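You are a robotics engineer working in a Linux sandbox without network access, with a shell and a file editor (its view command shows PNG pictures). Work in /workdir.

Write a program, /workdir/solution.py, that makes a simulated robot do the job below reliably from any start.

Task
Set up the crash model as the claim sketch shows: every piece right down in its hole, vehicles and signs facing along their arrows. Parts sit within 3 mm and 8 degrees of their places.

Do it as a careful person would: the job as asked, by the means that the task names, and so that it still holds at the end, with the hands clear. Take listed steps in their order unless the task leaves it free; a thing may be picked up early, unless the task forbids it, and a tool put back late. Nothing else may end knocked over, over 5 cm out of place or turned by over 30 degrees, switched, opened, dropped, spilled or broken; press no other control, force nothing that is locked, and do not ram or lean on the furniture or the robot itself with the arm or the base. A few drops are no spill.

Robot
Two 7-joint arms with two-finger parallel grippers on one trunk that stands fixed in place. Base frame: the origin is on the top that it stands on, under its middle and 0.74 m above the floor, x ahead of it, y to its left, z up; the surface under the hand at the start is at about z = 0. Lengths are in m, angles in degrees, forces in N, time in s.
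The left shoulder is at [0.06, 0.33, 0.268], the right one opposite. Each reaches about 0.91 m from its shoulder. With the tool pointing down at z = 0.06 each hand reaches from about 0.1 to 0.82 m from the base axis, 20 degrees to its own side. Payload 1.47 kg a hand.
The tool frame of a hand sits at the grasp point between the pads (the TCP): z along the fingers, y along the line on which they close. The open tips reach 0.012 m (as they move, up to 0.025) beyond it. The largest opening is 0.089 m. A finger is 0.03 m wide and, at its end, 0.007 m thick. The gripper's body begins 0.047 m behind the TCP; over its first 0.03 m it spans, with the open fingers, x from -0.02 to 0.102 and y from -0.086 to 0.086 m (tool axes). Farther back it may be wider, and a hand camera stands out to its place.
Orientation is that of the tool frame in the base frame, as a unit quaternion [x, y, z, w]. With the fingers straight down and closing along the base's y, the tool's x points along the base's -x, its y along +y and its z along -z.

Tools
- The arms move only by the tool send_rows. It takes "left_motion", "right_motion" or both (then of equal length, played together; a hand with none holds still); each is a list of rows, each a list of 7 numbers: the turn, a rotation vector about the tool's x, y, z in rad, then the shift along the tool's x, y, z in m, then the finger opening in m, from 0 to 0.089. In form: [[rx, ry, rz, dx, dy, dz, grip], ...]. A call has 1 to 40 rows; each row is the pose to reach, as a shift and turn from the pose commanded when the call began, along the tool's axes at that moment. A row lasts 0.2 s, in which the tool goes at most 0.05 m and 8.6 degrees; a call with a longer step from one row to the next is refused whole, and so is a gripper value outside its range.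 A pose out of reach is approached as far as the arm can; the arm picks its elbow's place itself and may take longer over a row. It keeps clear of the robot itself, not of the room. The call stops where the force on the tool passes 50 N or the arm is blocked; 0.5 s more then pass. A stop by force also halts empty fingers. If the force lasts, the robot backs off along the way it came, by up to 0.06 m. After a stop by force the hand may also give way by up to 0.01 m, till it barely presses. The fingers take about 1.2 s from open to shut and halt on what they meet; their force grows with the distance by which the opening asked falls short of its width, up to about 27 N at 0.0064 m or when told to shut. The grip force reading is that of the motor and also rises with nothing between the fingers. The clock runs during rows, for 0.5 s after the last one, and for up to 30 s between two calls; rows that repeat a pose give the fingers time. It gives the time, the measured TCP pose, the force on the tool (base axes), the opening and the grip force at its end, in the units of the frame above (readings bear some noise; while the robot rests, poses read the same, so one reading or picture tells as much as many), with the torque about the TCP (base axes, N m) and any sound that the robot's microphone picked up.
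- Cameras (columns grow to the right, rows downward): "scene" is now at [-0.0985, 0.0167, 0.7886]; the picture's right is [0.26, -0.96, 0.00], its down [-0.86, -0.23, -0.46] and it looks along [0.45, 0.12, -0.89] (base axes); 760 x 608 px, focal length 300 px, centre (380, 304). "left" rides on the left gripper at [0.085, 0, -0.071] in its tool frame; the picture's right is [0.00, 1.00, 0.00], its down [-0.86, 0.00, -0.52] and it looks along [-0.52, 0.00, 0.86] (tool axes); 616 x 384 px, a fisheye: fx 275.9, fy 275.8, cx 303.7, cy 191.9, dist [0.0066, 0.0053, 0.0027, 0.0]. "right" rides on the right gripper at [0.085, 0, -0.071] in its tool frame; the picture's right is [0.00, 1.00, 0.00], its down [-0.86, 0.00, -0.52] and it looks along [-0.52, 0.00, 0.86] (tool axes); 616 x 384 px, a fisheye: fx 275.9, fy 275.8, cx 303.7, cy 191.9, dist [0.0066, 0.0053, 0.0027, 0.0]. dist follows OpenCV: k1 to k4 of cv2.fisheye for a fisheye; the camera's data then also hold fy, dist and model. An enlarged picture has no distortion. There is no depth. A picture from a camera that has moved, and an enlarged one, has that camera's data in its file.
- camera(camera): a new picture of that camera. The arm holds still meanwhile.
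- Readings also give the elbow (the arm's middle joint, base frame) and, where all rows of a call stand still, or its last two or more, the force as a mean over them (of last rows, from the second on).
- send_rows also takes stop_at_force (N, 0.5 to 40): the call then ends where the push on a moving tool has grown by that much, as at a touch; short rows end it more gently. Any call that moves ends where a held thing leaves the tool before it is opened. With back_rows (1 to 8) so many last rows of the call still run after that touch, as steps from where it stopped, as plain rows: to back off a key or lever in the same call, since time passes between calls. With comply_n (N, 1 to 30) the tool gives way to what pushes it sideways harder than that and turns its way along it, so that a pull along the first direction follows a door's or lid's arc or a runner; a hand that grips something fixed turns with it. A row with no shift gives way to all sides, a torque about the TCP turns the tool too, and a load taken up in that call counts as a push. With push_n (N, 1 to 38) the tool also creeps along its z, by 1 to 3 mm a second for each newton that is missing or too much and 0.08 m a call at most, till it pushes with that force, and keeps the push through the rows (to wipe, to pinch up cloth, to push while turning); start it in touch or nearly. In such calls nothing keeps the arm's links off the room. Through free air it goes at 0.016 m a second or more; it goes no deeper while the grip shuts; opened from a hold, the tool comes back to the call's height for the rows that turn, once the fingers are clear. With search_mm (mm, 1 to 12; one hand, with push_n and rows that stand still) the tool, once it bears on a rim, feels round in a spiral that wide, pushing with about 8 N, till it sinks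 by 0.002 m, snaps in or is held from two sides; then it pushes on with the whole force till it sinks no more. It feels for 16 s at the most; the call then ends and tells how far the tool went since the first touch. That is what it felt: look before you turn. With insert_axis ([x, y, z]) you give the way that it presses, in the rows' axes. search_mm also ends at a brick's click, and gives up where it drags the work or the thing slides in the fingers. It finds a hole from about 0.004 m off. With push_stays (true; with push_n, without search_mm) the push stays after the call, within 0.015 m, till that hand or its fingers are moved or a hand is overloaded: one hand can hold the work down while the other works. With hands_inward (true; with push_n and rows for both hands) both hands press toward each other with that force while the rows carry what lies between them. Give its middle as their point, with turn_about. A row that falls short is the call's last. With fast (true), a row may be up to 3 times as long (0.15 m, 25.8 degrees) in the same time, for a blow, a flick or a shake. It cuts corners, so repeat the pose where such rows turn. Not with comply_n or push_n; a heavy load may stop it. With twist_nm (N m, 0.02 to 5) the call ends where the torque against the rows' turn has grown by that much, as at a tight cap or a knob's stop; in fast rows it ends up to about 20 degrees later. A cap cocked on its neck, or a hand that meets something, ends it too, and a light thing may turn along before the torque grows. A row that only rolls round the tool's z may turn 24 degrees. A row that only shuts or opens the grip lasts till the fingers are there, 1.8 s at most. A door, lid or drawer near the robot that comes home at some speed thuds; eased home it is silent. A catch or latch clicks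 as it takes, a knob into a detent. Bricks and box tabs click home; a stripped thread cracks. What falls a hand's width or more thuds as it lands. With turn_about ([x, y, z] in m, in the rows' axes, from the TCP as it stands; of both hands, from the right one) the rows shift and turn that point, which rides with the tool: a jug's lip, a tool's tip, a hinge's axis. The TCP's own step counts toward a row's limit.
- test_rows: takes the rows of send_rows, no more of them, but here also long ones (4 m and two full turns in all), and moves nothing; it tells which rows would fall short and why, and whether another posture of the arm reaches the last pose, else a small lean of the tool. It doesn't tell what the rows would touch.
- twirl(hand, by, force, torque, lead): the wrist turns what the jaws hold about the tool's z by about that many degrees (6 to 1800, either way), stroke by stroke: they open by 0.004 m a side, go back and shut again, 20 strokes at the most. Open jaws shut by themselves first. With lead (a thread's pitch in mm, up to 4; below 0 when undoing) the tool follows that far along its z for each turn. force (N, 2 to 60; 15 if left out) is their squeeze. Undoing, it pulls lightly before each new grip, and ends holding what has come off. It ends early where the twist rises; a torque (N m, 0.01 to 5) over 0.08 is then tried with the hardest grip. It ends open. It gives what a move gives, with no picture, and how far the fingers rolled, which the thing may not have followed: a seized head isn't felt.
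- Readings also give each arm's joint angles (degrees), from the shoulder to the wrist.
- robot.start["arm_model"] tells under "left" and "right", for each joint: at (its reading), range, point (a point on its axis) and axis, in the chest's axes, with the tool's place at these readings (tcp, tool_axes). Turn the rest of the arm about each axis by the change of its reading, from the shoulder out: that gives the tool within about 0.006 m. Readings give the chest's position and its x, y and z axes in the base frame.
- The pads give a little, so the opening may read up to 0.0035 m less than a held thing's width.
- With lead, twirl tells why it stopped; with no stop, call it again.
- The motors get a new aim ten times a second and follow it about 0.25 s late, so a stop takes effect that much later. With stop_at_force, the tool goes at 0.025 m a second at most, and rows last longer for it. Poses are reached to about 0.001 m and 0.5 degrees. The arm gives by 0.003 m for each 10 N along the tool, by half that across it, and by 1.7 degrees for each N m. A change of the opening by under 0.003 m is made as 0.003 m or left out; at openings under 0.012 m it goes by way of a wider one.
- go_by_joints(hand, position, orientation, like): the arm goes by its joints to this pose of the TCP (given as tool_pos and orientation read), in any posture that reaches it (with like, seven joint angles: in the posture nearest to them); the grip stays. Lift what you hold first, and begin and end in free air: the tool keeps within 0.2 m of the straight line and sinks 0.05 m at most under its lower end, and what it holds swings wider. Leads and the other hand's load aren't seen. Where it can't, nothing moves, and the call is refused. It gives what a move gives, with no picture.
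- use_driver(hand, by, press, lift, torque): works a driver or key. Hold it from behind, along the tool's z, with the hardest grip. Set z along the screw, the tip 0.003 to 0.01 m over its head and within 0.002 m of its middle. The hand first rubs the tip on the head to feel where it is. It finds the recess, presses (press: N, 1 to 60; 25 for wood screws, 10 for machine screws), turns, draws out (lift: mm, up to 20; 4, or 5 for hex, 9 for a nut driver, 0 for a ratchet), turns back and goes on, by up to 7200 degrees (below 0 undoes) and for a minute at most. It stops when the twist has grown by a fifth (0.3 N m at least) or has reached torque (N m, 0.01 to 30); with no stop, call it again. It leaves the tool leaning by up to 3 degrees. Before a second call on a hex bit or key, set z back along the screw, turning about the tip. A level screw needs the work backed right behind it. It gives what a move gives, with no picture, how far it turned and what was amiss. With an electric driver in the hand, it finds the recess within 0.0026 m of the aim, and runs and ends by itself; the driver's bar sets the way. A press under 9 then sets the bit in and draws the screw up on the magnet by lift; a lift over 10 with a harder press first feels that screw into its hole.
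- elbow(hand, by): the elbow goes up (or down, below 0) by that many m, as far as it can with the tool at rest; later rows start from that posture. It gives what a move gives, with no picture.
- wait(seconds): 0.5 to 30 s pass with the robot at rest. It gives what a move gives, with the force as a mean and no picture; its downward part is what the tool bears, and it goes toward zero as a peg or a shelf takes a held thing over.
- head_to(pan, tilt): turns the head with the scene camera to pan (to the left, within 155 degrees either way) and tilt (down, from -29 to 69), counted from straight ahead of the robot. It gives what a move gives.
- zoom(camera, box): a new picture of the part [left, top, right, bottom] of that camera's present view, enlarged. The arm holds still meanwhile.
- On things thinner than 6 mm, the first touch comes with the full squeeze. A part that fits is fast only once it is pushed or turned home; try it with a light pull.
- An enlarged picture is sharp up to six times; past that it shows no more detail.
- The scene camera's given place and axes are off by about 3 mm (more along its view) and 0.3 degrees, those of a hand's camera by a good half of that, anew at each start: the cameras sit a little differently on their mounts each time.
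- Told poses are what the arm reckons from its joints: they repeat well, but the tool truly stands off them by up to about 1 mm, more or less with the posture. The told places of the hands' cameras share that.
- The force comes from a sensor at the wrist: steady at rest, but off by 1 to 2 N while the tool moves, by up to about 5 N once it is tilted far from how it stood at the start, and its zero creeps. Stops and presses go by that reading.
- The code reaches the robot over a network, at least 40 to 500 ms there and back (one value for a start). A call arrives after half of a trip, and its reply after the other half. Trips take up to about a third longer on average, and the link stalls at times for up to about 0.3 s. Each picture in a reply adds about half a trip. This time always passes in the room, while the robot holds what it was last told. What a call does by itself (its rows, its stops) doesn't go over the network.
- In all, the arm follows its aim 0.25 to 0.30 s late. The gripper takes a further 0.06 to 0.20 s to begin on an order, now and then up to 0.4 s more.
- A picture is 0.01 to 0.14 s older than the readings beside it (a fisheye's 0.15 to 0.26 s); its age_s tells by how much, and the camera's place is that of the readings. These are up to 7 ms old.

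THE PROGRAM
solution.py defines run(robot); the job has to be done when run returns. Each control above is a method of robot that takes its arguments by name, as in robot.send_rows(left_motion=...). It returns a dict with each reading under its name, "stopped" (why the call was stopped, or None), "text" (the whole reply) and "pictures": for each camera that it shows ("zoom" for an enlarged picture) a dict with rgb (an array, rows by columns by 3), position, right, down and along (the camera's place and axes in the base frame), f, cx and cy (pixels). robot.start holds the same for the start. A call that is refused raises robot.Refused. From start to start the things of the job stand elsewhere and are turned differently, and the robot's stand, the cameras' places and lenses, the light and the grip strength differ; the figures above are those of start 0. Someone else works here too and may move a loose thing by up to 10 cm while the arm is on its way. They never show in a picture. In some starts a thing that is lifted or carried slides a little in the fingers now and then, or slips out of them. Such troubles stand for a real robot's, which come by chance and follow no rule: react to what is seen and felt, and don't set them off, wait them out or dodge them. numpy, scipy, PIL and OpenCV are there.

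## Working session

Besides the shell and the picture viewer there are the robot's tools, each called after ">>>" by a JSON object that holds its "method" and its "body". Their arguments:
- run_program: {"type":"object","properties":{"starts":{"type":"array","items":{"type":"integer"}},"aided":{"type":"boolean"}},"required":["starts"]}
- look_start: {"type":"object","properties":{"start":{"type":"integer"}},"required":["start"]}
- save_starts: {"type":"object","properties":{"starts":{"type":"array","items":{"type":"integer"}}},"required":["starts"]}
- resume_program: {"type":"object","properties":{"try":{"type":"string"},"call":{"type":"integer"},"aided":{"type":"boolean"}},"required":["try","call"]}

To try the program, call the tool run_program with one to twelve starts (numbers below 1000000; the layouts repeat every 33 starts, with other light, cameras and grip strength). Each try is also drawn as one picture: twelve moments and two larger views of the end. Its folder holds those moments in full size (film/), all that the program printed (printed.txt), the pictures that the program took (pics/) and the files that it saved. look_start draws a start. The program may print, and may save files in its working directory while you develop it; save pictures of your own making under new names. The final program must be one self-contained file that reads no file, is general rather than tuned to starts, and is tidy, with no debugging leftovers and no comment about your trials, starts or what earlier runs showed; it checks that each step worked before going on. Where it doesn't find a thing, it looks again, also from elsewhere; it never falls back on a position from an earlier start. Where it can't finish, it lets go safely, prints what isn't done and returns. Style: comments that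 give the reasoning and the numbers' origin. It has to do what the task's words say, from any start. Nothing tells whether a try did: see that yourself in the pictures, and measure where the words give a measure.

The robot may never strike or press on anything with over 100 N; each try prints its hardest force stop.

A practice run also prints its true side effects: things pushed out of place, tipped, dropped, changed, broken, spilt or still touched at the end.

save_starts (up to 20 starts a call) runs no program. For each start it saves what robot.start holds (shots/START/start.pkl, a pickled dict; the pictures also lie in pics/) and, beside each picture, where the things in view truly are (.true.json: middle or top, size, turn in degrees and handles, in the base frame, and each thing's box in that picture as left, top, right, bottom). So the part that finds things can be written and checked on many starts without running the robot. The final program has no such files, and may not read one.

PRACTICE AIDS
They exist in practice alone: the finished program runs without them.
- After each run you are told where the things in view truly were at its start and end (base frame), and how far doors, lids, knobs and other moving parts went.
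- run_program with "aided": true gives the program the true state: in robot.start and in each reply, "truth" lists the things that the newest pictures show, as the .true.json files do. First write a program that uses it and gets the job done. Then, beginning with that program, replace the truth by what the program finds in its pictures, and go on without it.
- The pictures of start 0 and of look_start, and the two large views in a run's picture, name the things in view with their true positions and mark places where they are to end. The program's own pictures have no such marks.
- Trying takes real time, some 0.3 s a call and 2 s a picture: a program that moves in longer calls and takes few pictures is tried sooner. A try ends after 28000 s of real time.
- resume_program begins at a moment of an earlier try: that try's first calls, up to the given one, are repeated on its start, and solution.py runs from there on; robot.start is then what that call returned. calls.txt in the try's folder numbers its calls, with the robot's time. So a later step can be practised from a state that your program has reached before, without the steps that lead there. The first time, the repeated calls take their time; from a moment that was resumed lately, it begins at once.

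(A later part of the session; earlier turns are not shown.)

```bash
cd /workdir && cat src/g_arm.py; cat src/z_run.py
```

```text
# ---------------------------------------------------------------- moving and looking

class Setback(Exception):
    """A step didn't work; the job goes on from what is known now."""


class NoWay(Setback):
    """An arm can't get to a pose; it stands in free air."""


class Rig:
    """The robot: its latest readings, its two arms and its cameras."""

    def __init__(self, robot, world):
        self.robot, self.world, self.state = robot, world, dict(robot.start)
        self.arms = {hand: Arm(self, hand) for hand in SIDES}
        self.gains = {camera: np.ones(3) for camera in ("scene", *SIDES)}
        self.lenses, self.scene_error = dict(robot.start["pictures"]), np.zeros(3)
        self.at_rest = True

    def call(self, control, **arguments):
        try:
            reply = getattr(self.robot, control)(**arguments)
        except self.robot.Refused as refusal:
            raise Setback(f"{control} was refused: {refusal}") from refusal
        self.state.update(reply)
        for arm in self.arms.values():
            if arm.load:
                arm.hold(arm.load, arm.held)
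        if reply.get("stopped"):  #dbg
            log("  stopped:", control, reply["stopped"])  #dbg
        return reply

    def rest(self):
        """Lets the arms come to rest. They trail their aim, and a picture is up to 0.26 s older than its readings."""
        if not self.at_rest:
            self.call("wait", seconds=0.5)
            self.at_rest = True
            for arm in self.arms.values():
                arm.take_bearings()

    def turn_head(self, pan):
        self.call("head_to", pan=pan, tilt=62)
        self.lenses["scene"] = self.call("camera", camera="scene")["pictures"]["scene"]

    def look(self, camera, point, focal):
        """A picture about a point, enlarged to that focal length (px), with all known things expected in it."""
        self.rest()
        lens = self.lenses[camera]
        size = np.array(lens["rgb"].shape[1::-1])
        if camera == "scene":
            local = carry(inverse(camera_pose(lens)), point)
            offset = local[:2] / local[2]
        else:
            local = carry(inverse(self.arms[camera].tool @ CAMERA), point)
            offset = unit(local[:2]) * np.arctan2(norm(local[:2]), local[2])        # a fisheye maps angles
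        half = size / 2 * min(lens["f"] / focal, 1)
        middle = np.clip(lens["f"] * offset + (lens["cx"], lens["cy"]), half, size - half)
        box_ = [int(edge) for edge in (*(middle - half), *(middle + half))]
        picture = self.call("zoom", camera=camera, box=box_)["pictures"]["zoom"]
        error = self.scene_error if camera == "scene" else self.arms[camera].tool[:3, :3] @ self.arms[camera].camera_error
        view = View(picture, shifted(camera_pose(picture), error), self.gains[camera])
        view.name = camera
        view.body = [(TRUNK, pose())] + [part for arm in self.arms.values() for part in arm.parts(camera)]
        self.expect(view)
        keep(self, view, picture)  #dbg
        return view

    def expect(self, view, *but):
        """Readies a view for measuring some things: all the others are expected."""
        view.expect(view.body + [(thing.shape, thing.T) for thing in self.world.known(but)])
        return view


def camera_pose(picture):
    axes = np.column_stack([picture["right"], picture["down"], picture["along"]])
    return pose(Rotation.from_matrix(axes).as_matrix(), picture["position"])


def between(A, B, shares):
    """Poses on the straight way from A to B."""
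    shares = np.asarray(shares, float)[:, None]
    return pose(A[:3, :3] @ turn(shares * turn_of(A[:3, :3].T @ B[:3, :3])), A[:3, 3] + shares * (B[:3, 3] - A[:3, 3]))


def are_near(A, B, scale=1.0):
    return norm(A[:3, 3] - B[:3, 3]) < 0.03 * scale and angle_between(A, B) < 17 * DEG * scale


def backed(T, distance):
    """A tool pose drawn back along its fingers."""
    return shifted(T, -np.asarray(distance)[..., None] * T[..., :3, 2])


class Arm:
    def __init__(self, rig, hand):
        self.rig, self.hand = rig, hand
        self.aim, self.grip = self.tool, FULLY_OPEN     # what was last commanded
        self.camera_error = np.zeros(3)
        self.load, self.held = None, None               # the piece in the fingers, and its pose in the tool
        self.hold_is_known = False                      # whether a picture has borne that pose out
        self.ruled_out, self.stuck = [], False          # tool poses that it has failed to reach; the parking pose too
        # The robot keeps its links well clear of the shoulders and the other upper arm, and no row leads behind the mast.
        self.keep_out = [Block(pose(position=shoulder(hand)), (0.1, 0.1, 0.095), 0.1),
                         Block(pose(position=shoulder(hand) * (1, -1, 1) + 0.1 * Z), (0.135, 0.135, 0.195), 0.135),
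                         Block(pose(position=-0.58 * X), (0.5, 0.2, 1))]

    @property
    def tool(self):
        state = self.rig.state
        return pose(Rotation.from_quat(state[f"{self.hand}_orientation"]).as_matrix(), state[f"{self.hand}_tool_pos"])

    @property
    def joints(self):
        return np.radians(self.rig.state[f"{self.hand}_joint angles"])

    @property
    def gap(self):
        return self.rig.state[f"{self.hand}_finger_gap"]

    @property
    def other(self):
        return next(arm for arm in self.rig.arms.values() if arm is not self)

    def hold(self, piece, held):
        self.load, self.held, piece.T = piece, held, self.tool @ held

    def parts(self, camera):
        """What of this arm can show in a camera's picture."""
        gripper = gripper_shape(round(self.gap / MM), camera != self.hand), self.tool
        return [gripper] if camera == self.hand else [gripper, (arm_shape(self.hand, self.joints), pose())]

    def skin(self):
        """Corners of the gripper and of its load in the tool's frame, and the room that each is to have."""
        points, room = gripper_balls(round(self.grip / MM), False)
        if self.load:
            points = np.vstack([points, carry(self.held, self.load.shape.corners)])
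        return points, np.pad(room, (0, len(points) - len(room)))

    def robot_blocks(self):
        """The rest of the robot, as obstacles."""
        tool, balls = forward(self.other.hand, self.other.joints)
        links = [rod(balls[a], balls[b], LINK_RADII[a]) for a, b in ((0, 2), (3, 4), (4, 9), (10, 11), (11, 14))]
        return TRUNK_BLOCKS + links + [Block(tool @ pose(position=(0.025, 0, -0.06)), (0.08, 0.087, 0.085))]

    def posture(self, T, obstacles):
        """The most comfortable joint angles for a tool pose, and their cost; None if it can't be had.

        Postures with the elbow up and the wrist unflipped can all be reached from each other by rows.
        With the wrist bent by over 120 degrees, the camera may meet the forearm.
        """
        q = arm_postures(self.hand, T)
        q = q[(np.abs(q[:, 2:6]) < np.radians([75, 170, 115, 120])).all(1)]
        if not len(q) or self.stuck or any(are_near(T, failed) for failed in self.ruled_out):
            return None, np.inf
        links = forward(self.hand, q)[1][:, BEYOND_ELBOW]
        room = clearance(obstacles + self.keep_out, links, LINK_RADII[BEYOND_ELBOW], 0.06)
        slack = np.minimum(q - JOINT_LOW, JOINT_HIGH - q)
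        cost = (q[:, 2] / 0.8) ** 2 + (q[:, 4] / 1.8) ** 2 + np.exp(-slack / (12 * DEG)) @ (2, 2, 2, 2, 2, 2, 6)
        cost += 2 * np.exp(-(q[:, 3] - 40 * DEG) / (12 * DEG))        # a stretched arm gives and can't follow
        cost += np.where(room > 8 * MM, 0.03 / np.maximum(room, MM) - 0.5, np.inf)
        return (q[np.argmin(cost)], cost.min()) if np.isfinite(cost.min()) else (None, np.inf)

    def rows(self, poses):
        steps = inverse(self.aim) @ np.array(poses)
        turns = turn_of(steps[:, :3, :3])
        for k in range(1, len(turns)):        # past half a turn, a rotation vector must not flip round
            options = turns[k] + np.array([[0], [-2 * np.pi], [2 * np.pi]]) * unit(turns[k])
            turns[k] = options[np.argmin(norm(options - turns[k - 1]))]
        return {f"{self.hand}_motion": np.column_stack([turns, steps[:, :3, 3], np.full(len(steps), self.grip)]).tolist()}

    def send(self, poses, grip=None, **options):
        """Goes through these poses, a row for each; tells whether the last one was reached."""
        self.grip = self.grip if grip is None else float(np.clip(grip, 0, FULLY_OPEN))
        reply = self.rig.call("send_rows", **self.rows(poses), **options)
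        self.rig.at_rest = False
        miss, twist = norm((self.tool - poses[-1])[:3, 3]), angle_between(self.tool, poses[-1])
        arrived = not reply["stopped"] and miss < 7 * MM and twist < 3 * DEG        # it may still trail by some mm
        self.aim = poses[-1] if arrived else self.tool
        if not arrived and "push_n" not in options:  #dbg
            log("  missed by %.1f mm %.1f deg" % (miss / MM, twist / DEG), np.degrees(self.joints).round())  #dbg
        return arrived

    def take_bearings(self):
        """Rows count from the commanded pose, which a resting tool misses by about 0.4 mm at random.

        Meeting the reading part way averages that out; a larger gap means that the command was lost track of.
        """
        close = norm((self.tool - self.aim)[:3, 3]) < 1.2 * MM and angle_between(self.tool, self.aim) < DEG
        if not close:  #dbg
            log("  bearings", self.hand, (self.tool - self.aim)[:3, 3] / MM, "%.1f deg" % (angle_between(self.tool, self.aim) / DEG))  #dbg
        self.aim = between(self.aim, self.tool, [0.4 if close else 1])[0]

    def line(self, T, grip=None, step=0.04, **options):
        count = max(norm(T[:3, 3] - self.aim[:3, 3]) / step, angle_between(self.aim, T) / (8 * DEG))
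        count = int(np.clip(np.ceil(count), 1, 40))
        return self.send(between(self.aim, T, np.arange(1, count + 1) / count), grip, **options)

    def fingers(self, opening):
        self.send([self.aim], opening)

    def route(self, q_from, q_to):
        """Tool poses along the straight way in joint space, raised where things are in the way; or None."""
        count = int(np.abs(q_to - q_from).max() / (3 * DEG)) + 3
        tools, balls = forward(self.hand, np.linspace(q_from, q_to, count))
        points, room = self.skin()
        points = np.concatenate([carry(tools, points), balls[:, -5:]], 1)
        room = np.concatenate([room, LINK_RADII[-5:]])
        things, lift = self.rig.world.obstacles([self.load]), np.zeros(count)
        if not self.load:        # an empty hand also keeps over anything that has been moved unseen
            things.append(Block(pose(), (2, 2, 0.085)))
        tight = np.arange(count)
        while len(tight):        # 25 mm is more than the arm cuts off a corner at these speeds
            tight = tight[clearance(things, points[tight] + lift[tight, None, None] * Z, room) < 25 * MM]
            lift[tight] += 0.01
            if lift.max() > 0.35:
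                return None
        way = np.concatenate([[0], np.cumsum(norm(np.diff(tools[:, :3, 3], axis=0)))])
        lift = (lift - np.maximum(np.abs(way - way[:, None]) - 0.03, 0)).max(1)
        raised = np.concatenate([points, balls[:, BEYOND_ELBOW][:, :-5]], 1) + lift[:, None, None] * Z
        room = clearance(self.robot_blocks(), raised, np.concatenate([room, LINK_RADII[BEYOND_ELBOW][:-5]]))
        if room.min() < min(room[0] - 3 * MM, room[-1] - 3 * MM, 0.015):
            return None
        return shifted(tools, lift[:, None] * Z)

    def routes(self, q):
        """Ways to a posture: straight, by way of the arm folded up, or by way of its parking pose."""
        yield self.route(self.joints, q)
        middle = (self.joints + q) / 2 * [1, 0, 0, 0, 0, 0, 1]
        folded = [middle + np.radians([lean, 0, 0, 115, 0, 65, 0]) for lean in (0, 25, -25, 50, -50, 80, -80)]
        for halfway in (*folded, self.parking_posture):
            legs = self.route(self.joints, halfway), self.route(halfway, q)
            if legs[0] is not None and legs[1] is not None:
                yield np.concatenate(legs)

    def in_rows(self, way):
        """Thins closely spaced poses out to rows as long as allowed (0.05 m, 8.6 degrees)."""
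        dense = [self.aim]
        for T in way:
            count = int(max(norm(T[:3, 3] - dense[-1][:3, 3]) / 0.008, angle_between(T, dense[-1]) / (1.5 * DEG))) + 1
            dense += list(between(dense[-1], T, np.arange(1, count + 1) / count))
        rows = [dense[0]]
        for before, T in zip(dense, dense[1:]):
            if norm(T[:3, 3] - rows[-1][:3, 3]) > 0.045 or angle_between(T, rows[-1]) > 7.8 * DEG:
                rows.append(before)
        return np.array(rows[1:] + [dense[-1]])

    def can_follow(self, way, then=()):
        """Asks the robot whether it would get through a way, and through some poses after it."""
        sparse = way[np.linspace(len(way) - 1, 0, min(len(way), 40 - len(then))).astype(int)[::-1]]
        try:
            text = self.rig.call("test_rows", **self.rows([*sparse, *then]))["text"]
        except Setback:        # too long to be tested, and so to be a good way
            return False
        if "fall short" in text:  #dbg
            log("  test of", len(sparse), "+", len(then), re.sub(r"(\d+, )+", "..", text)[:200])  #dbg
        return "fall short" not in text

    def follow(self, way):
        for part in np.array_split(way, (len(way) - 1) // 21 + 1):        # 21 rows turn by less than half a turn
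            within_a_row = norm((part[0] - self.aim)[:3, 3]) < 0.049 and angle_between(part[0], self.aim) < 8.5 * DEG
            if not ((within_a_row or self.line(part[0])) and self.send(part)):
                return False
        return True

    def travel(self, T, grip=None, then=()):
        """Goes to a tool pose in free air, such that the poses `then` can be reached from there."""
        self.grip = self.grip if grip is None else min(grip, FULLY_OPEN)
        obstacles = self.rig.world.obstacles([self.load]) + self.robot_blocks()
        q, _ = self.posture(T, obstacles)
        # test_rows reckons with the fingers as they are now, so beside a pedestal `then` is tested on arrival.
        late = len(then) and not self.load and clearance(KEPT_FREE, carry(then[0], self.skin()[0]), enough=0.05) < 0.05
        for attempt in range(2 * (q is not None)):
            ways = islice((self.in_rows([*way, T]) for way in self.routes(q) if way is not None), 3)
            way = next((way for way in ways if self.can_follow(way, () if late else then)), None)
            arrived = way is not None and self.follow(way)
            self.check_load()
            if arrived:
                log("  posture off", np.degrees(self.joints - q).round(), "links %.0f mm" % (clearance(obstacles, forward(self.hand, self.joints)[1][BEYOND_ELBOW], LINK_RADII[BEYOND_ELBOW], 0.1) / MM))  #dbg
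                if not late or self.can_follow(np.array(then)):
                    return
                break
            if attempt == 0 and not self.unwind(obstacles) and way is None:
                break
        self.ruled_out += [T] * (T is not self.parking_pose)
        raise NoWay("the arm can't get there")

    def rise(self):
        """Goes up by 8 cm, or else as far aslant, by the first free way; tells whether there was one.

        What bars the way is a pedestal or the arm's own links, so ways that lead off from its shoulder come first.
        """
        outward = unit((self.aim[:3, 3] - shoulder(self.hand)) * (1, 1, 0))
        sides = about(Z, np.radians([0, 45, -45, 90, -90, 135, -135, 180])) @ outward
        obstacles, points = self.rig.world.obstacles([self.load]), self.skin()[0]
        for direction in unit(np.vstack([Z, sides + Z, sides + 0.3 * Z])):
            way = shifted(self.aim, np.outer(np.arange(9) * 0.01, direction))
            room = clearance(obstacles, carry(way, points), enough=5 * MM)
            if room.min() > room[0] - MM and self.can_follow(way[2::2]):
                log("  rise", direction)  #dbg
                return self.line(way[-1], stop_at_force=10)
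        return False

    def unwind(self, obstacles):
        """Gets out of a tight spot or an awkward posture that rows have led into; tells whether the arm moved."""
        before = self.joints
        for _ in range(3):
            if self.tool[2, 3] > 0.2 or not self.rise():
                break
        for T in between(self.tool, self.parking_pose, (0, 0.3, 0.6, 1)):
            q, _ = self.posture(T, obstacles)
            if q is None or self.tool[2, 3] < 0.15:        # going by joints, the tool may sink by 5 cm
                continue
            if np.abs(q - self.joints).max() > 35 * DEG:
                with suppress(Setback):
                    self.rig.call("go_by_joints", hand=self.hand, position=T[:3, 3].tolist(),
                                  orientation=Rotation.from_matrix(T[:3, :3]).as_quat().tolist(), like=np.degrees(q).tolist())
                    self.aim, self.rig.at_rest = self.tool, False
                    log("  unwound", np.degrees(self.joints).round(), np.degrees(q).round())  #dbg
            if np.abs(q - self.joints).max() <= 35 * DEG:
                break
        return np.abs(self.joints - before).max() > 3 * DEG

    def check_load(self):
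        """Shut fingers that have met tell that the piece has slipped out."""
        if self.load:
            self.rig.rest()
            if self.gap < 2 * MM:
                piece, self.load = self.load, None
                piece.lose()
                raise Setback(f"the {piece.kind} slipped out")

    @cached_property
    def parking_pose(self):
        """High up and to its own side with the upper arm upright, where it hides little and is out of the other arm's way."""
        side = SIDES[self.hand]
        return pose(turn(Z * side * 35 * DEG) @ np.diag([1, -1, -1]), (0.4, 0.55 * side, 0.46))

    @cached_property
    def parking_posture(self):
        return self.posture(self.parking_pose, [])[0]

    @property
    def parked(self):
        return norm(self.tool[:3, 3] - self.parking_pose[:3, 3]) < 0.02

    def park(self):
        """An arm that can't get there stays out of the job for a while, and the other works round it."""
        try:
            if not self.parked:
                self.travel(self.parking_pose)
        except NoWay:
            self.stuck = True
            log("  STUCK", self.hand)  #dbg


def run(robot):
    job = Job(robot)
    try:
        job.work()
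    except TROUBLES as setback:
        print("Stopped:", setback)
    with suppress(*TROUBLES):
        job.free_hands()
        job.survey.park()
    undone = [piece.kind for piece in job.world.pieces if not piece.place]
    log("END", undone, job.rig.state["time_s"])  #dbg
    print("Not in place: " + ", ".join(undone) if undone else "The model is set up.")
```

```bash
cd /workdir && cat src/h_plan.py
```

```text
# ---------------------------------------------------------------- planning

STANDOFF = 0.07     # from this far back the camera sees a piece whole, past the fingertips
HOVER = 0.085       # a peg carried this high over a slab clears the tallest piece on it (72 mm)
TO_TAKE, TO_LET_GO = 6 * MM, 4 * MM     # how far each pad stands off a piece
STEEPEST = 68 * DEG     # leaning more than this, the gripper's body meets the desk
ELBOW_ROOM = 0.1    # pieces nearer than this to a grip can be in the gripper's way
EASY = 13           # the cost of a move: about 3 from straight above, 10 to stand a piece up, 20 at the arm's limits
DOWN = np.diag([-1.0, 1, -1])
# To stand one of these up, one corner of each pad has to come close to the desk and the other to the board.
SHORT = ("barrel", "hydrant")


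class Grip:
    """Ways to hold a piece at one width with one orientation of the tool: tool poses in the piece's frame."""

    def __init__(self, poses, width, costs):
        self.poses, self.width, self.costs = poses, width, costs
        self.axes = poses[0, :3, :3]

    def turned(self, on_piece=np.eye(3), in_tool=np.eye(3)):
        return Grip(pose(on_piece) @ self.poses @ pose(in_tool), self.width, self.costs)


def pinches(kind, frame, sweep=360, fine=False):
    """The grips that close along a frame's y axis, coming from so many degrees round it, in coarse or fine steps.

    The pads stop at the widest part between them. They hold well if they touch it at points that
    lie opposite each other, far apart, well within the pads and in line with the peg.
    """
    shape, landmark = SHAPES[kind], LANDMARKS[kind][1] * MM
    flat = shape.corners @ frame
    cells = grid(np.arange(-70, 71), (0,), np.arange(-75, 50)) * MM
    cells = cells[((cells >= flat.min(0) - MM) & (cells <= flat.max(0) + MM))[:, ::2].all(1)]
    bulge = np.array([0.1 - shape.cast((cells + side * 0.1 * Y) @ frame.T, -side * frame[:, 1])[0] for side in (1, -1)])
    cells, bulge = cells[np.isfinite(bulge).all(0)], np.float32(bulge[:, np.isfinite(bulge).all(0)])
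    step, aside, beyond = 0.5 if fine else 1, 37.5 if kind in VEHICLES else 17.5, 11.5 if fine else 23
    offsets = grid(np.arange(-aside, aside + 0.5, 2.5 * step), np.arange(-5, beyond, 2.5 * step)) * MM
    grips = []
    for angle, height in product(np.arange(0, sweep, 10 * step) * DEG, [landmark] + [landmark / 2] * (kind in SIGNS)):
        axes = frame @ turn(Y * angle)
        spots = np.float32((cells @ turn(Y * angle))[:, ::2])
        tips = np.float32(axes[2, ::2] * height + offsets)
        deep = tips[:, 1:] - spots[:, 1]
        corner = np.maximum(np.abs(spots[:, 0] - tips[:, :1]) - (PAD_WIDTH / 2 - PAD_CORNER), 0)
        inset = PAD_CORNER - np.hypot(corner, np.maximum(PAD_CORNER - deep, 0))
        stops = np.where(inset > -1.5 * MM, bulge[:, None], -1).max(2)        # a pad may land 1.5 mm off
        touch = (bulge[:, None] > stops[:, :, None] - 0.25 * MM).all(0) & (deep < PAD_LENGTH - 3 * MM)
        touch = touch * np.clip(inset / (3 * MM) - 0.33, 0, 1)
        area = touch.sum(1) + 1e-6
        middle = touch @ spots / area[:, None]
        spread = np.sqrt(np.maximum(touch @ (spots ** 2).sum(1) / area - (middle ** 2).sum(1), 0))
        contact = middle @ axes[:, ::2].T
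        lever = norm(contact[:, :2]) + 0.1 * np.abs(contact[:, 2]) + 2 * MM        # side forces are about a tenth of the push
        cost = 0.6 * lever / (spread + MM) + 12 / area + ((tips[:, 1] - middle[:, 1]) / 0.02 - 0.65) ** 2
        widths = np.round(stops.sum(0) / MM)
        usable = (area > 4) & (deep.max(1) < 0.06) & (widths < 78)        # the palm is 72 mm behind the tips
        for width in np.unique(widths[usable]):
            which = usable & (widths == width)
            tcp = np.column_stack([tips[:, 0], (stops[0] - stops[1]) / 2, tips[:, 1] - fingertip(width * MM)])
            grips.append(Grip(pose(axes, tcp[which] @ axes.T), width * MM, cost[which]))
    return grips


@lru_cache(None)
def grips_of(kind):
    if is_round(kind):        # across it, or end to end
        return pinches(kind, DOWN, 360, kind in SHORT) + pinches(kind, turn(X * 90 * DEG) @ DOWN, 1, kind in SHORT)
    turns = [0 * Z, 90 * Z, 90 * X] if kind in VEHICLES else [yaw * Z for yaw in range(0, 180, 30)]
    grips = [grip for by in turns for grip in pinches(kind, turn(by * DEG) @ DOWN)]
    if kind in SIGNS:        # the pole of one that lies flat is only 6 mm above the desk
        grips += pinches(kind, DOWN, fine=True)
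    return grips + [grip.turned(in_tool=HALF_TURN[:3, :3]) for grip in grips]


def grips_for(piece):
    """A piece's grips. A round one is taken from any side, one of them with the pads level."""
    grips = grips_of(piece.kind)
    if not is_round(piece.kind):
        return grips
    axis = piece.T[:3, 2]
    level = (np.cross(Z, axis) if axis[2] < 0.95 else Y) @ piece.T[:3, :3]
    yaws = np.arctan2(level[1], level[0]) + np.arange(0, 360, 15) * DEG
    return [grip.turned(on_piece=R) for R in about(Z, yaws) for grip in grips if (piece.T[2, :3] @ R @ grip.axes)[2] < 0]


def rough_grips(piece):
    """Any ways to get level pads round a piece. It turns to them as they shut, and then is held somehow.

    That works the better the more of it comes well between them, and the less it has to turn.
    """
    shape, skin = piece.shape, piece.shape.edges[0][:, :3]
    skin = skin[::len(skin) // 600 + 1] - shape.centre
    offsets = grid(np.arange(-40, 41, 4), np.arange(-20, 31, 2.5)) * MM
    grips = []
    for yaw, lean in grid(np.arange(0, 180, 10), np.arange(-60, 61, 10)) * DEG:
        axes = piece.T[:3, :3].T @ turn(Z * yaw) @ turn(Y * lean) @ DOWN
        along, across, ahead = (skin @ axes).T
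        deep = offsets[:, 1:] - ahead
        inset = np.minimum(PAD_WIDTH / 2 - np.abs(along - offsets[:, :1]), deep)
        met, held = inset > -2 * MM, (inset > 4 * MM) & (deep < PAD_LENGTH)
        stops, holds = (np.array([np.where(part, side * across, -1).max(1) for side in (1, -1)]) for part in (met, held))
        usable = (held.mean(1) > 0.1) & (holds.sum(0) > 0.7 * stops.sum(0)) & (deep.max(1) < 0.06) & (stops.sum(0) < 0.075)
        widths = np.ceil(stops.sum(0) / (3 * MM)) * 3 * MM
        for width in np.unique(widths[usable]):
            which = usable & (widths == width)
            tcp = np.column_stack([offsets[:, 0], (stops[0] - stops[1]) / 2, offsets[:, 1] - fingertip(width)])[which]
            grips.append(Grip(pose(axes, shape.centre + tcp @ axes.T), width, width / 0.015 - 2 * np.log(held[which].mean(1))))
    return grips + [grip.turned(in_tool=HALF_TURN[:3, :3]) for grip in grips]


def lean_cost(axes):
    lean = np.arccos(np.clip(-axes[..., 2, 2], -1, 1))
    return np.where(lean < STEEPEST, (lean / (45 * DEG)) ** 2, np.inf)


def crowding(obstacles, tools, opening, fine=False):
    """A cost for each tool pose that grows as the gripper nears something; endless under 1.2 mm."""
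    points, margins = gripper_balls(round(opening / MM), fine)
    room = clearance(obstacles, carry(tools, points), margins, 15 * MM)
    return np.where(room > 1.2 * MM, 6 * MM / np.maximum(room, MM) - 0.4, np.inf)


def passage(obstacles, tool, width, play):
    """Crowding on the ways to and from a grip: open along the fingers, and shut straight up."""
    return max(crowding(obstacles, backed(tool, np.arange(0, STANDOFF, 0.023)), width + 2 * play, True).max(),
               crowding(obstacles, shifted(tool, np.array([[0], [0.02], [0.045]]) * Z), width, True).max())


class Plan:
    """An arm, its grip on a piece (the tool's pose in the piece's frame) and the place to put it."""

    def __init__(self, arm, piece, grip, width, place, cost, rough=False):
        self.arm, self.piece, self.grip, self.width, self.place, self.cost = arm, piece, grip, width, place, cost
        self.rough = rough


class Planner:
    def __init__(self, rig):
        self.rig, self.world = rig, rig.world

    def home(self, piece, anyhow=False):
        """The best move of a piece to its own place or to a stopover on the way there, or None.

        Three stopovers get any piece upright. More are only made where they lead home, or `anyhow`.
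        """
        search, own = Search(self.rig, piece), self.own_places(piece)
        plan, anyhow = search.best(own), anyhow or search.holder
        if plan or not (own or anyhow):
            return plan
        return self.stopover(search, self.resting_places(piece), anyhow or piece.moves < 3)

    def away(self, piece, spots):
        """A move that gets a piece clear of some spots, or None."""
        choices = [[place for place in places if norm(place.T[:3, 3] - spots).min() > ELBOW_ROOM]
                   for places in self.resting_places(piece)]
        return self.stopover(Search(self.rig, piece), choices)

    def down(self, piece):
        """A move that lays a held piece down, or None."""
        return self.stopover(Search(self.rig, piece), self.flat_places(piece))

    def haul(self, piece):
        """A move out of a tight spot in a rough grip, which only allows setting the piece down as it was; or None."""
        return Search(self.rig, piece, rough=True).best(self.free_spots(piece, piece.T[:3, :3]), good_enough=8)

    def is_hemmed_in(self, piece):
        return not self.world.ground().seated(piece.T) and self.down(piece) is None

    def stopover(self, search, choices, anyhow=True):
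        """A move to one of the first places from which the next move gets the piece home.

        Failing that, and if it is to be moved `anyhow`, it goes where it can at least be got into a better posture.
        """
        offers, again = zip(*(tee(search.moves_to(places)) for places in choices))
        plan = self.best_lead(chain(*offers), lambda piece: [self.own_places(piece)])
        if plan or not anyhow:
            return plan
        plans = next(filter(None, map(list, again)), None)
        return plans and (self.best_lead(plans, lambda piece: self.resting_places(piece)[:-1]) or plans[0])

    def best_lead(self, plans, goals):
        """The first move after which one to the piece's `goals` is easy, else the one that makes it least hard; or None."""
        best, least = None, np.inf
        for plan in plans:
            piece, now = plan.piece, plan.piece.T
            piece.T = plan.place.T
            onward = [Search(self.rig, piece, afresh=True).best(places, good_enough=EASY) for places in goals(piece)]
            piece.T = now
            cost = min((move.cost for move in onward if move), default=np.inf)
            if cost < least:
                best, least = plan, cost
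            if least <= EASY:
                break
        return best

    def own_places(self, piece):
        """The places of its kind that no loose piece is in the way of."""
        return [turned for place in self.world.free_places(piece.kind) for turned in place.headings(is_round(piece.kind))
                if self.room_at(piece, place.T, loose_only=True) > 3 * MM]

    def resting_places(self, piece):
        """Groups of places to leave a piece in for a while, the best posture first and its present one last."""
        return [self.spare_holes(piece), *self.flat_places(piece)]

    def spare_holes(self, piece):
        holes = [Place(slab, T) for slab in self.world.slabs() for T in holes_of(slab)]
        holes = [hole for hole in holes if all(norm((hole.T - place.T)[:3, 3]) > 0.03 for place in self.world.places)]
        holes = sorted(holes, key=lambda hole: -self.spot_merit(piece, hole.T[:3, 3]))[:4]
        return [place for hole in holes for place in hole.headings(True) if self.room_at(piece, place.T) > 6 * MM]

    def flat_places(self, piece):
        return [self.free_spots(piece, R) for R in self.better_postures(piece)]

    def better_postures(self, piece):
        """Rotations to rest a piece in, on the way to upright; last, the one that it is in.

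        The bus is too long to be held by its ends. From its side it gets to its wheels by way of its flat rear.
        """
        R = piece.T[:3, :3]
        if piece.kind in ("bus", "van") and R[2, 0] < 0.8 and R[2, 2] < 0.7:
            yield turn(Y * -90 * DEG)
        if R[2, 2] < -0.5:        # upside down; a round piece is tipped over the line on which it is held
            across = next((arm.held[1, :3] for arm in self.rig.arms.values() if arm.load is piece and is_round(piece.kind)), Y)
            yield from about(X if piece.kind in VEHICLES else across, np.array([90, -90]) * DEG)
        rests = postures(piece.kind, False)
        yield R if is_round(piece.kind) and abs(R[2, 2]) < 0.5 else rests[np.argmax(rests[:, 2] @ R[2])]

    def room_at(self, piece, T, loose_only=False):
        """How near a piece would come to the others when it is lowered into that pose."""
        others = [other for other in self.world.pieces if other is not piece and not (loose_only and other.place)]
        skin = carry(T, np.vstack([piece.shape.corners, piece.shape.edges[0][::5, :3]]))
        return clearance(self.world.blocks(others), skin + np.array([0, 0.02, 0.04])[:, None, None] * Z).min()

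    def spot_merit(self, piece, points):
        """A good spot to put something down for a moment has room round it and is in easy reach."""
        tall = self.world.blocks([self.world.sketch, self.world.leaflet, *self.world.pieces], piece) + TRUNK_BLOCKS
        return clearance(tall, points[..., None, :] + 0.03 * Z, enough=0.15) - 0.1 * norm(points - (0.3, 0, 0))

    def free_spots(self, piece, R):
        """Places on level ground for a piece in that posture. Its top is not to point away from the robot."""
        ground, shape = self.world.ground(), piece.shape
        points = grid(np.arange(0.12, 0.48, 0.02), self.world.middle + np.arange(-0.52, 0.53, 0.02), (0,))
        around = ground.height(points[:, None] + (shape.radius + 0.02) * about(Z, np.arange(12) * 30 * DEG)[:, 0])
        points = (points + around[:, :1] * Z)[np.ptp(around, axis=1) == 0]
        merit, places = self.spot_merit(piece, points), []
        for _ in range(4):
            point = points[np.argmax(merit)]
            merit[norm(points - point) < 0.09] = -np.inf
            for rotation in about(Z, np.arange(0, 360, 30) * DEG) @ R:
                T = pose(rotation, point - rotation @ shape.centre * (1, 1, 0) - Z * (shape.corners @ rotation[2]).min())
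                if rotation[0, 2] < 0.3 and self.room_at(piece, T) > 0.01:
                    places.append(Place(None, T))
        return places


class Search:
    """Finds the cheapest grip, arm and place for a piece. The dear checks are only made where they could matter."""

    def __init__(self, rig, piece, afresh=False, rough=False):
        holder = next((arm for arm in rig.arms.values() if arm.load is piece and not afresh), None)
        if holder:
            grips = [Grip(inverse(holder.held)[None], holder.gap, np.zeros(1))]
        else:
            grips = rough_grips(piece) if rough else grips_for(piece)
        self.piece, self.rough = piece, rough
        self.holder, self.arms = holder, [holder] if holder else list(rig.arms.values())
        self.for_links = rig.world.obstacles([piece]) + TRUNK_BLOCKS
        self.obstacles = self.for_links + KEPT_FREE
        axes = np.array([grip.axes for grip in grips])
        first = np.array([grip.costs.min() for grip in grips])
        self.extra = np.zeros(len(grips))
        if not holder:
            self.extra += lean_cost(piece.T[:3, :3] @ axes) + self.sight_cost(axes)
            # What has failed is not tried again in just the same way.
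            self.extra += 0.5 * min(piece.failures, 3) * np.sin(5 * (piece.T[:3, :3] @ axes)[:, :, 0].sum(1) + 2 * piece.failures) ** 2
        keep = np.isfinite(self.extra)
        self.grips = [grip for grip, kept in zip(grips, keep) if kept]
        self.axes, self.first, self.extra = axes[keep], first[keep], self.extra[keep]
        self.taking, self.reaching = lru_cache(None)(self.taking), lru_cache(None)(self.reaching)

    def sight_cost(self, axes):
        """The camera has to be well off the axis of a slim piece to see its peg, which tells how a round one is turned."""
        if self.piece.kind in VEHICLES:
            return 0
        sight = axes @ unit(Z * 0.04 - CAMERA[:3, 3])
        return (np.maximum((45 if self.piece.kind in SIGNS else 55) * DEG - np.arccos(-sight[:, 2]), 0) / (15 * DEG)) ** 2

    def taking(self, g):
        grip = self.grips[g]
        if self.holder:
            return grip.costs
        return grip.costs + crowding(self.obstacles, self.piece.T @ grip.poses, grip.width + 2 * TO_TAKE)

    def reaching(self, arm, g, k=None):
        """The cost of an arm's posture at a grip's k-th pose (or at its best one), and of the way there."""
        if self.holder:
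            return 0.0
        tool = self.piece.T @ self.grips[g].poses[np.argmin(self.taking(g)) if k is None else k]
        detour = 0.7 * (not arm.other.parked) + 1.5 * (not are_near(arm.aim, backed(tool, STANDOFF)))
        return self.posture_cost(arm, tool, backed(tool, STANDOFF)) + detour

    def posture_cost(self, arm, *tools):
        cost = 0.0
        for tool in tools:
            cost = max(cost, 0.5 * arm.posture(tool, self.for_links)[1]) if np.isfinite(cost) else cost
        return cost

    def best(self, places, good_enough=0.0):
        best = Plan(None, None, None, None, None, np.inf)
        if not places or not self.grips:
            return None
        known = self.extra + lean_cost(np.array([place.T[:3, :3] for place in places])[:, None] @ self.axes)
        hope = known + self.first
        for p, g in zip(*np.unravel_index(np.argsort(hope, None), hope.shape)):
            if not max(hope[p, g], good_enough) < best.cost:
                break
            grip, place, costs = self.grips[g], places[p], known[p, g] + self.taking(g)
            open_ = np.flatnonzero(costs < best.cost)
            if not len(open_) or min(self.reaching(arm, g) for arm in self.arms) + costs.min() >= best.cost:
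                continue
            # A peg that is let go a little early drops the rest of the way.
            puts = shifted(place.T, Z * 3 * MM * (self.piece.kind in SHORT and place.slab is not None)) @ grip.poses
            costs = costs[open_] + crowding(self.obstacles, puts[open_], grip.width + 2 * TO_LET_GO)
            for k in open_[np.argsort(costs)][:3 * (costs.min() < best.cost)]:
                put = puts[k]
                cost = known[p, g] + grip.costs[k] + passage(self.obstacles, put, grip.width, TO_LET_GO)
                if not self.holder and cost < best.cost:
                    cost += passage(self.obstacles, self.piece.T @ grip.poses[k], grip.width, TO_TAKE)
                for arm in self.arms if cost < best.cost else ():
                    total = cost + self.reaching(arm, g, k)
                    if total < best.cost:
                        total += self.posture_cost(arm, put, shifted(put, Z * HOVER), backed(put, STANDOFF))
                    if total < best.cost:
                        best = Plan(arm, self.piece, grip.poses[k], grip.width, place, total, self.rough)
                if np.isfinite(cost):
                    break
        return best if best.arm else None

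    def moves_to(self, places):
        """Up to 20 good moves, each to another of these places."""
        for _ in range(20):
            plan = self.best(places, good_enough=6)
            if plan is None:
                return
            yield plan
            places = [place for place in places if place is not plan.place]
```

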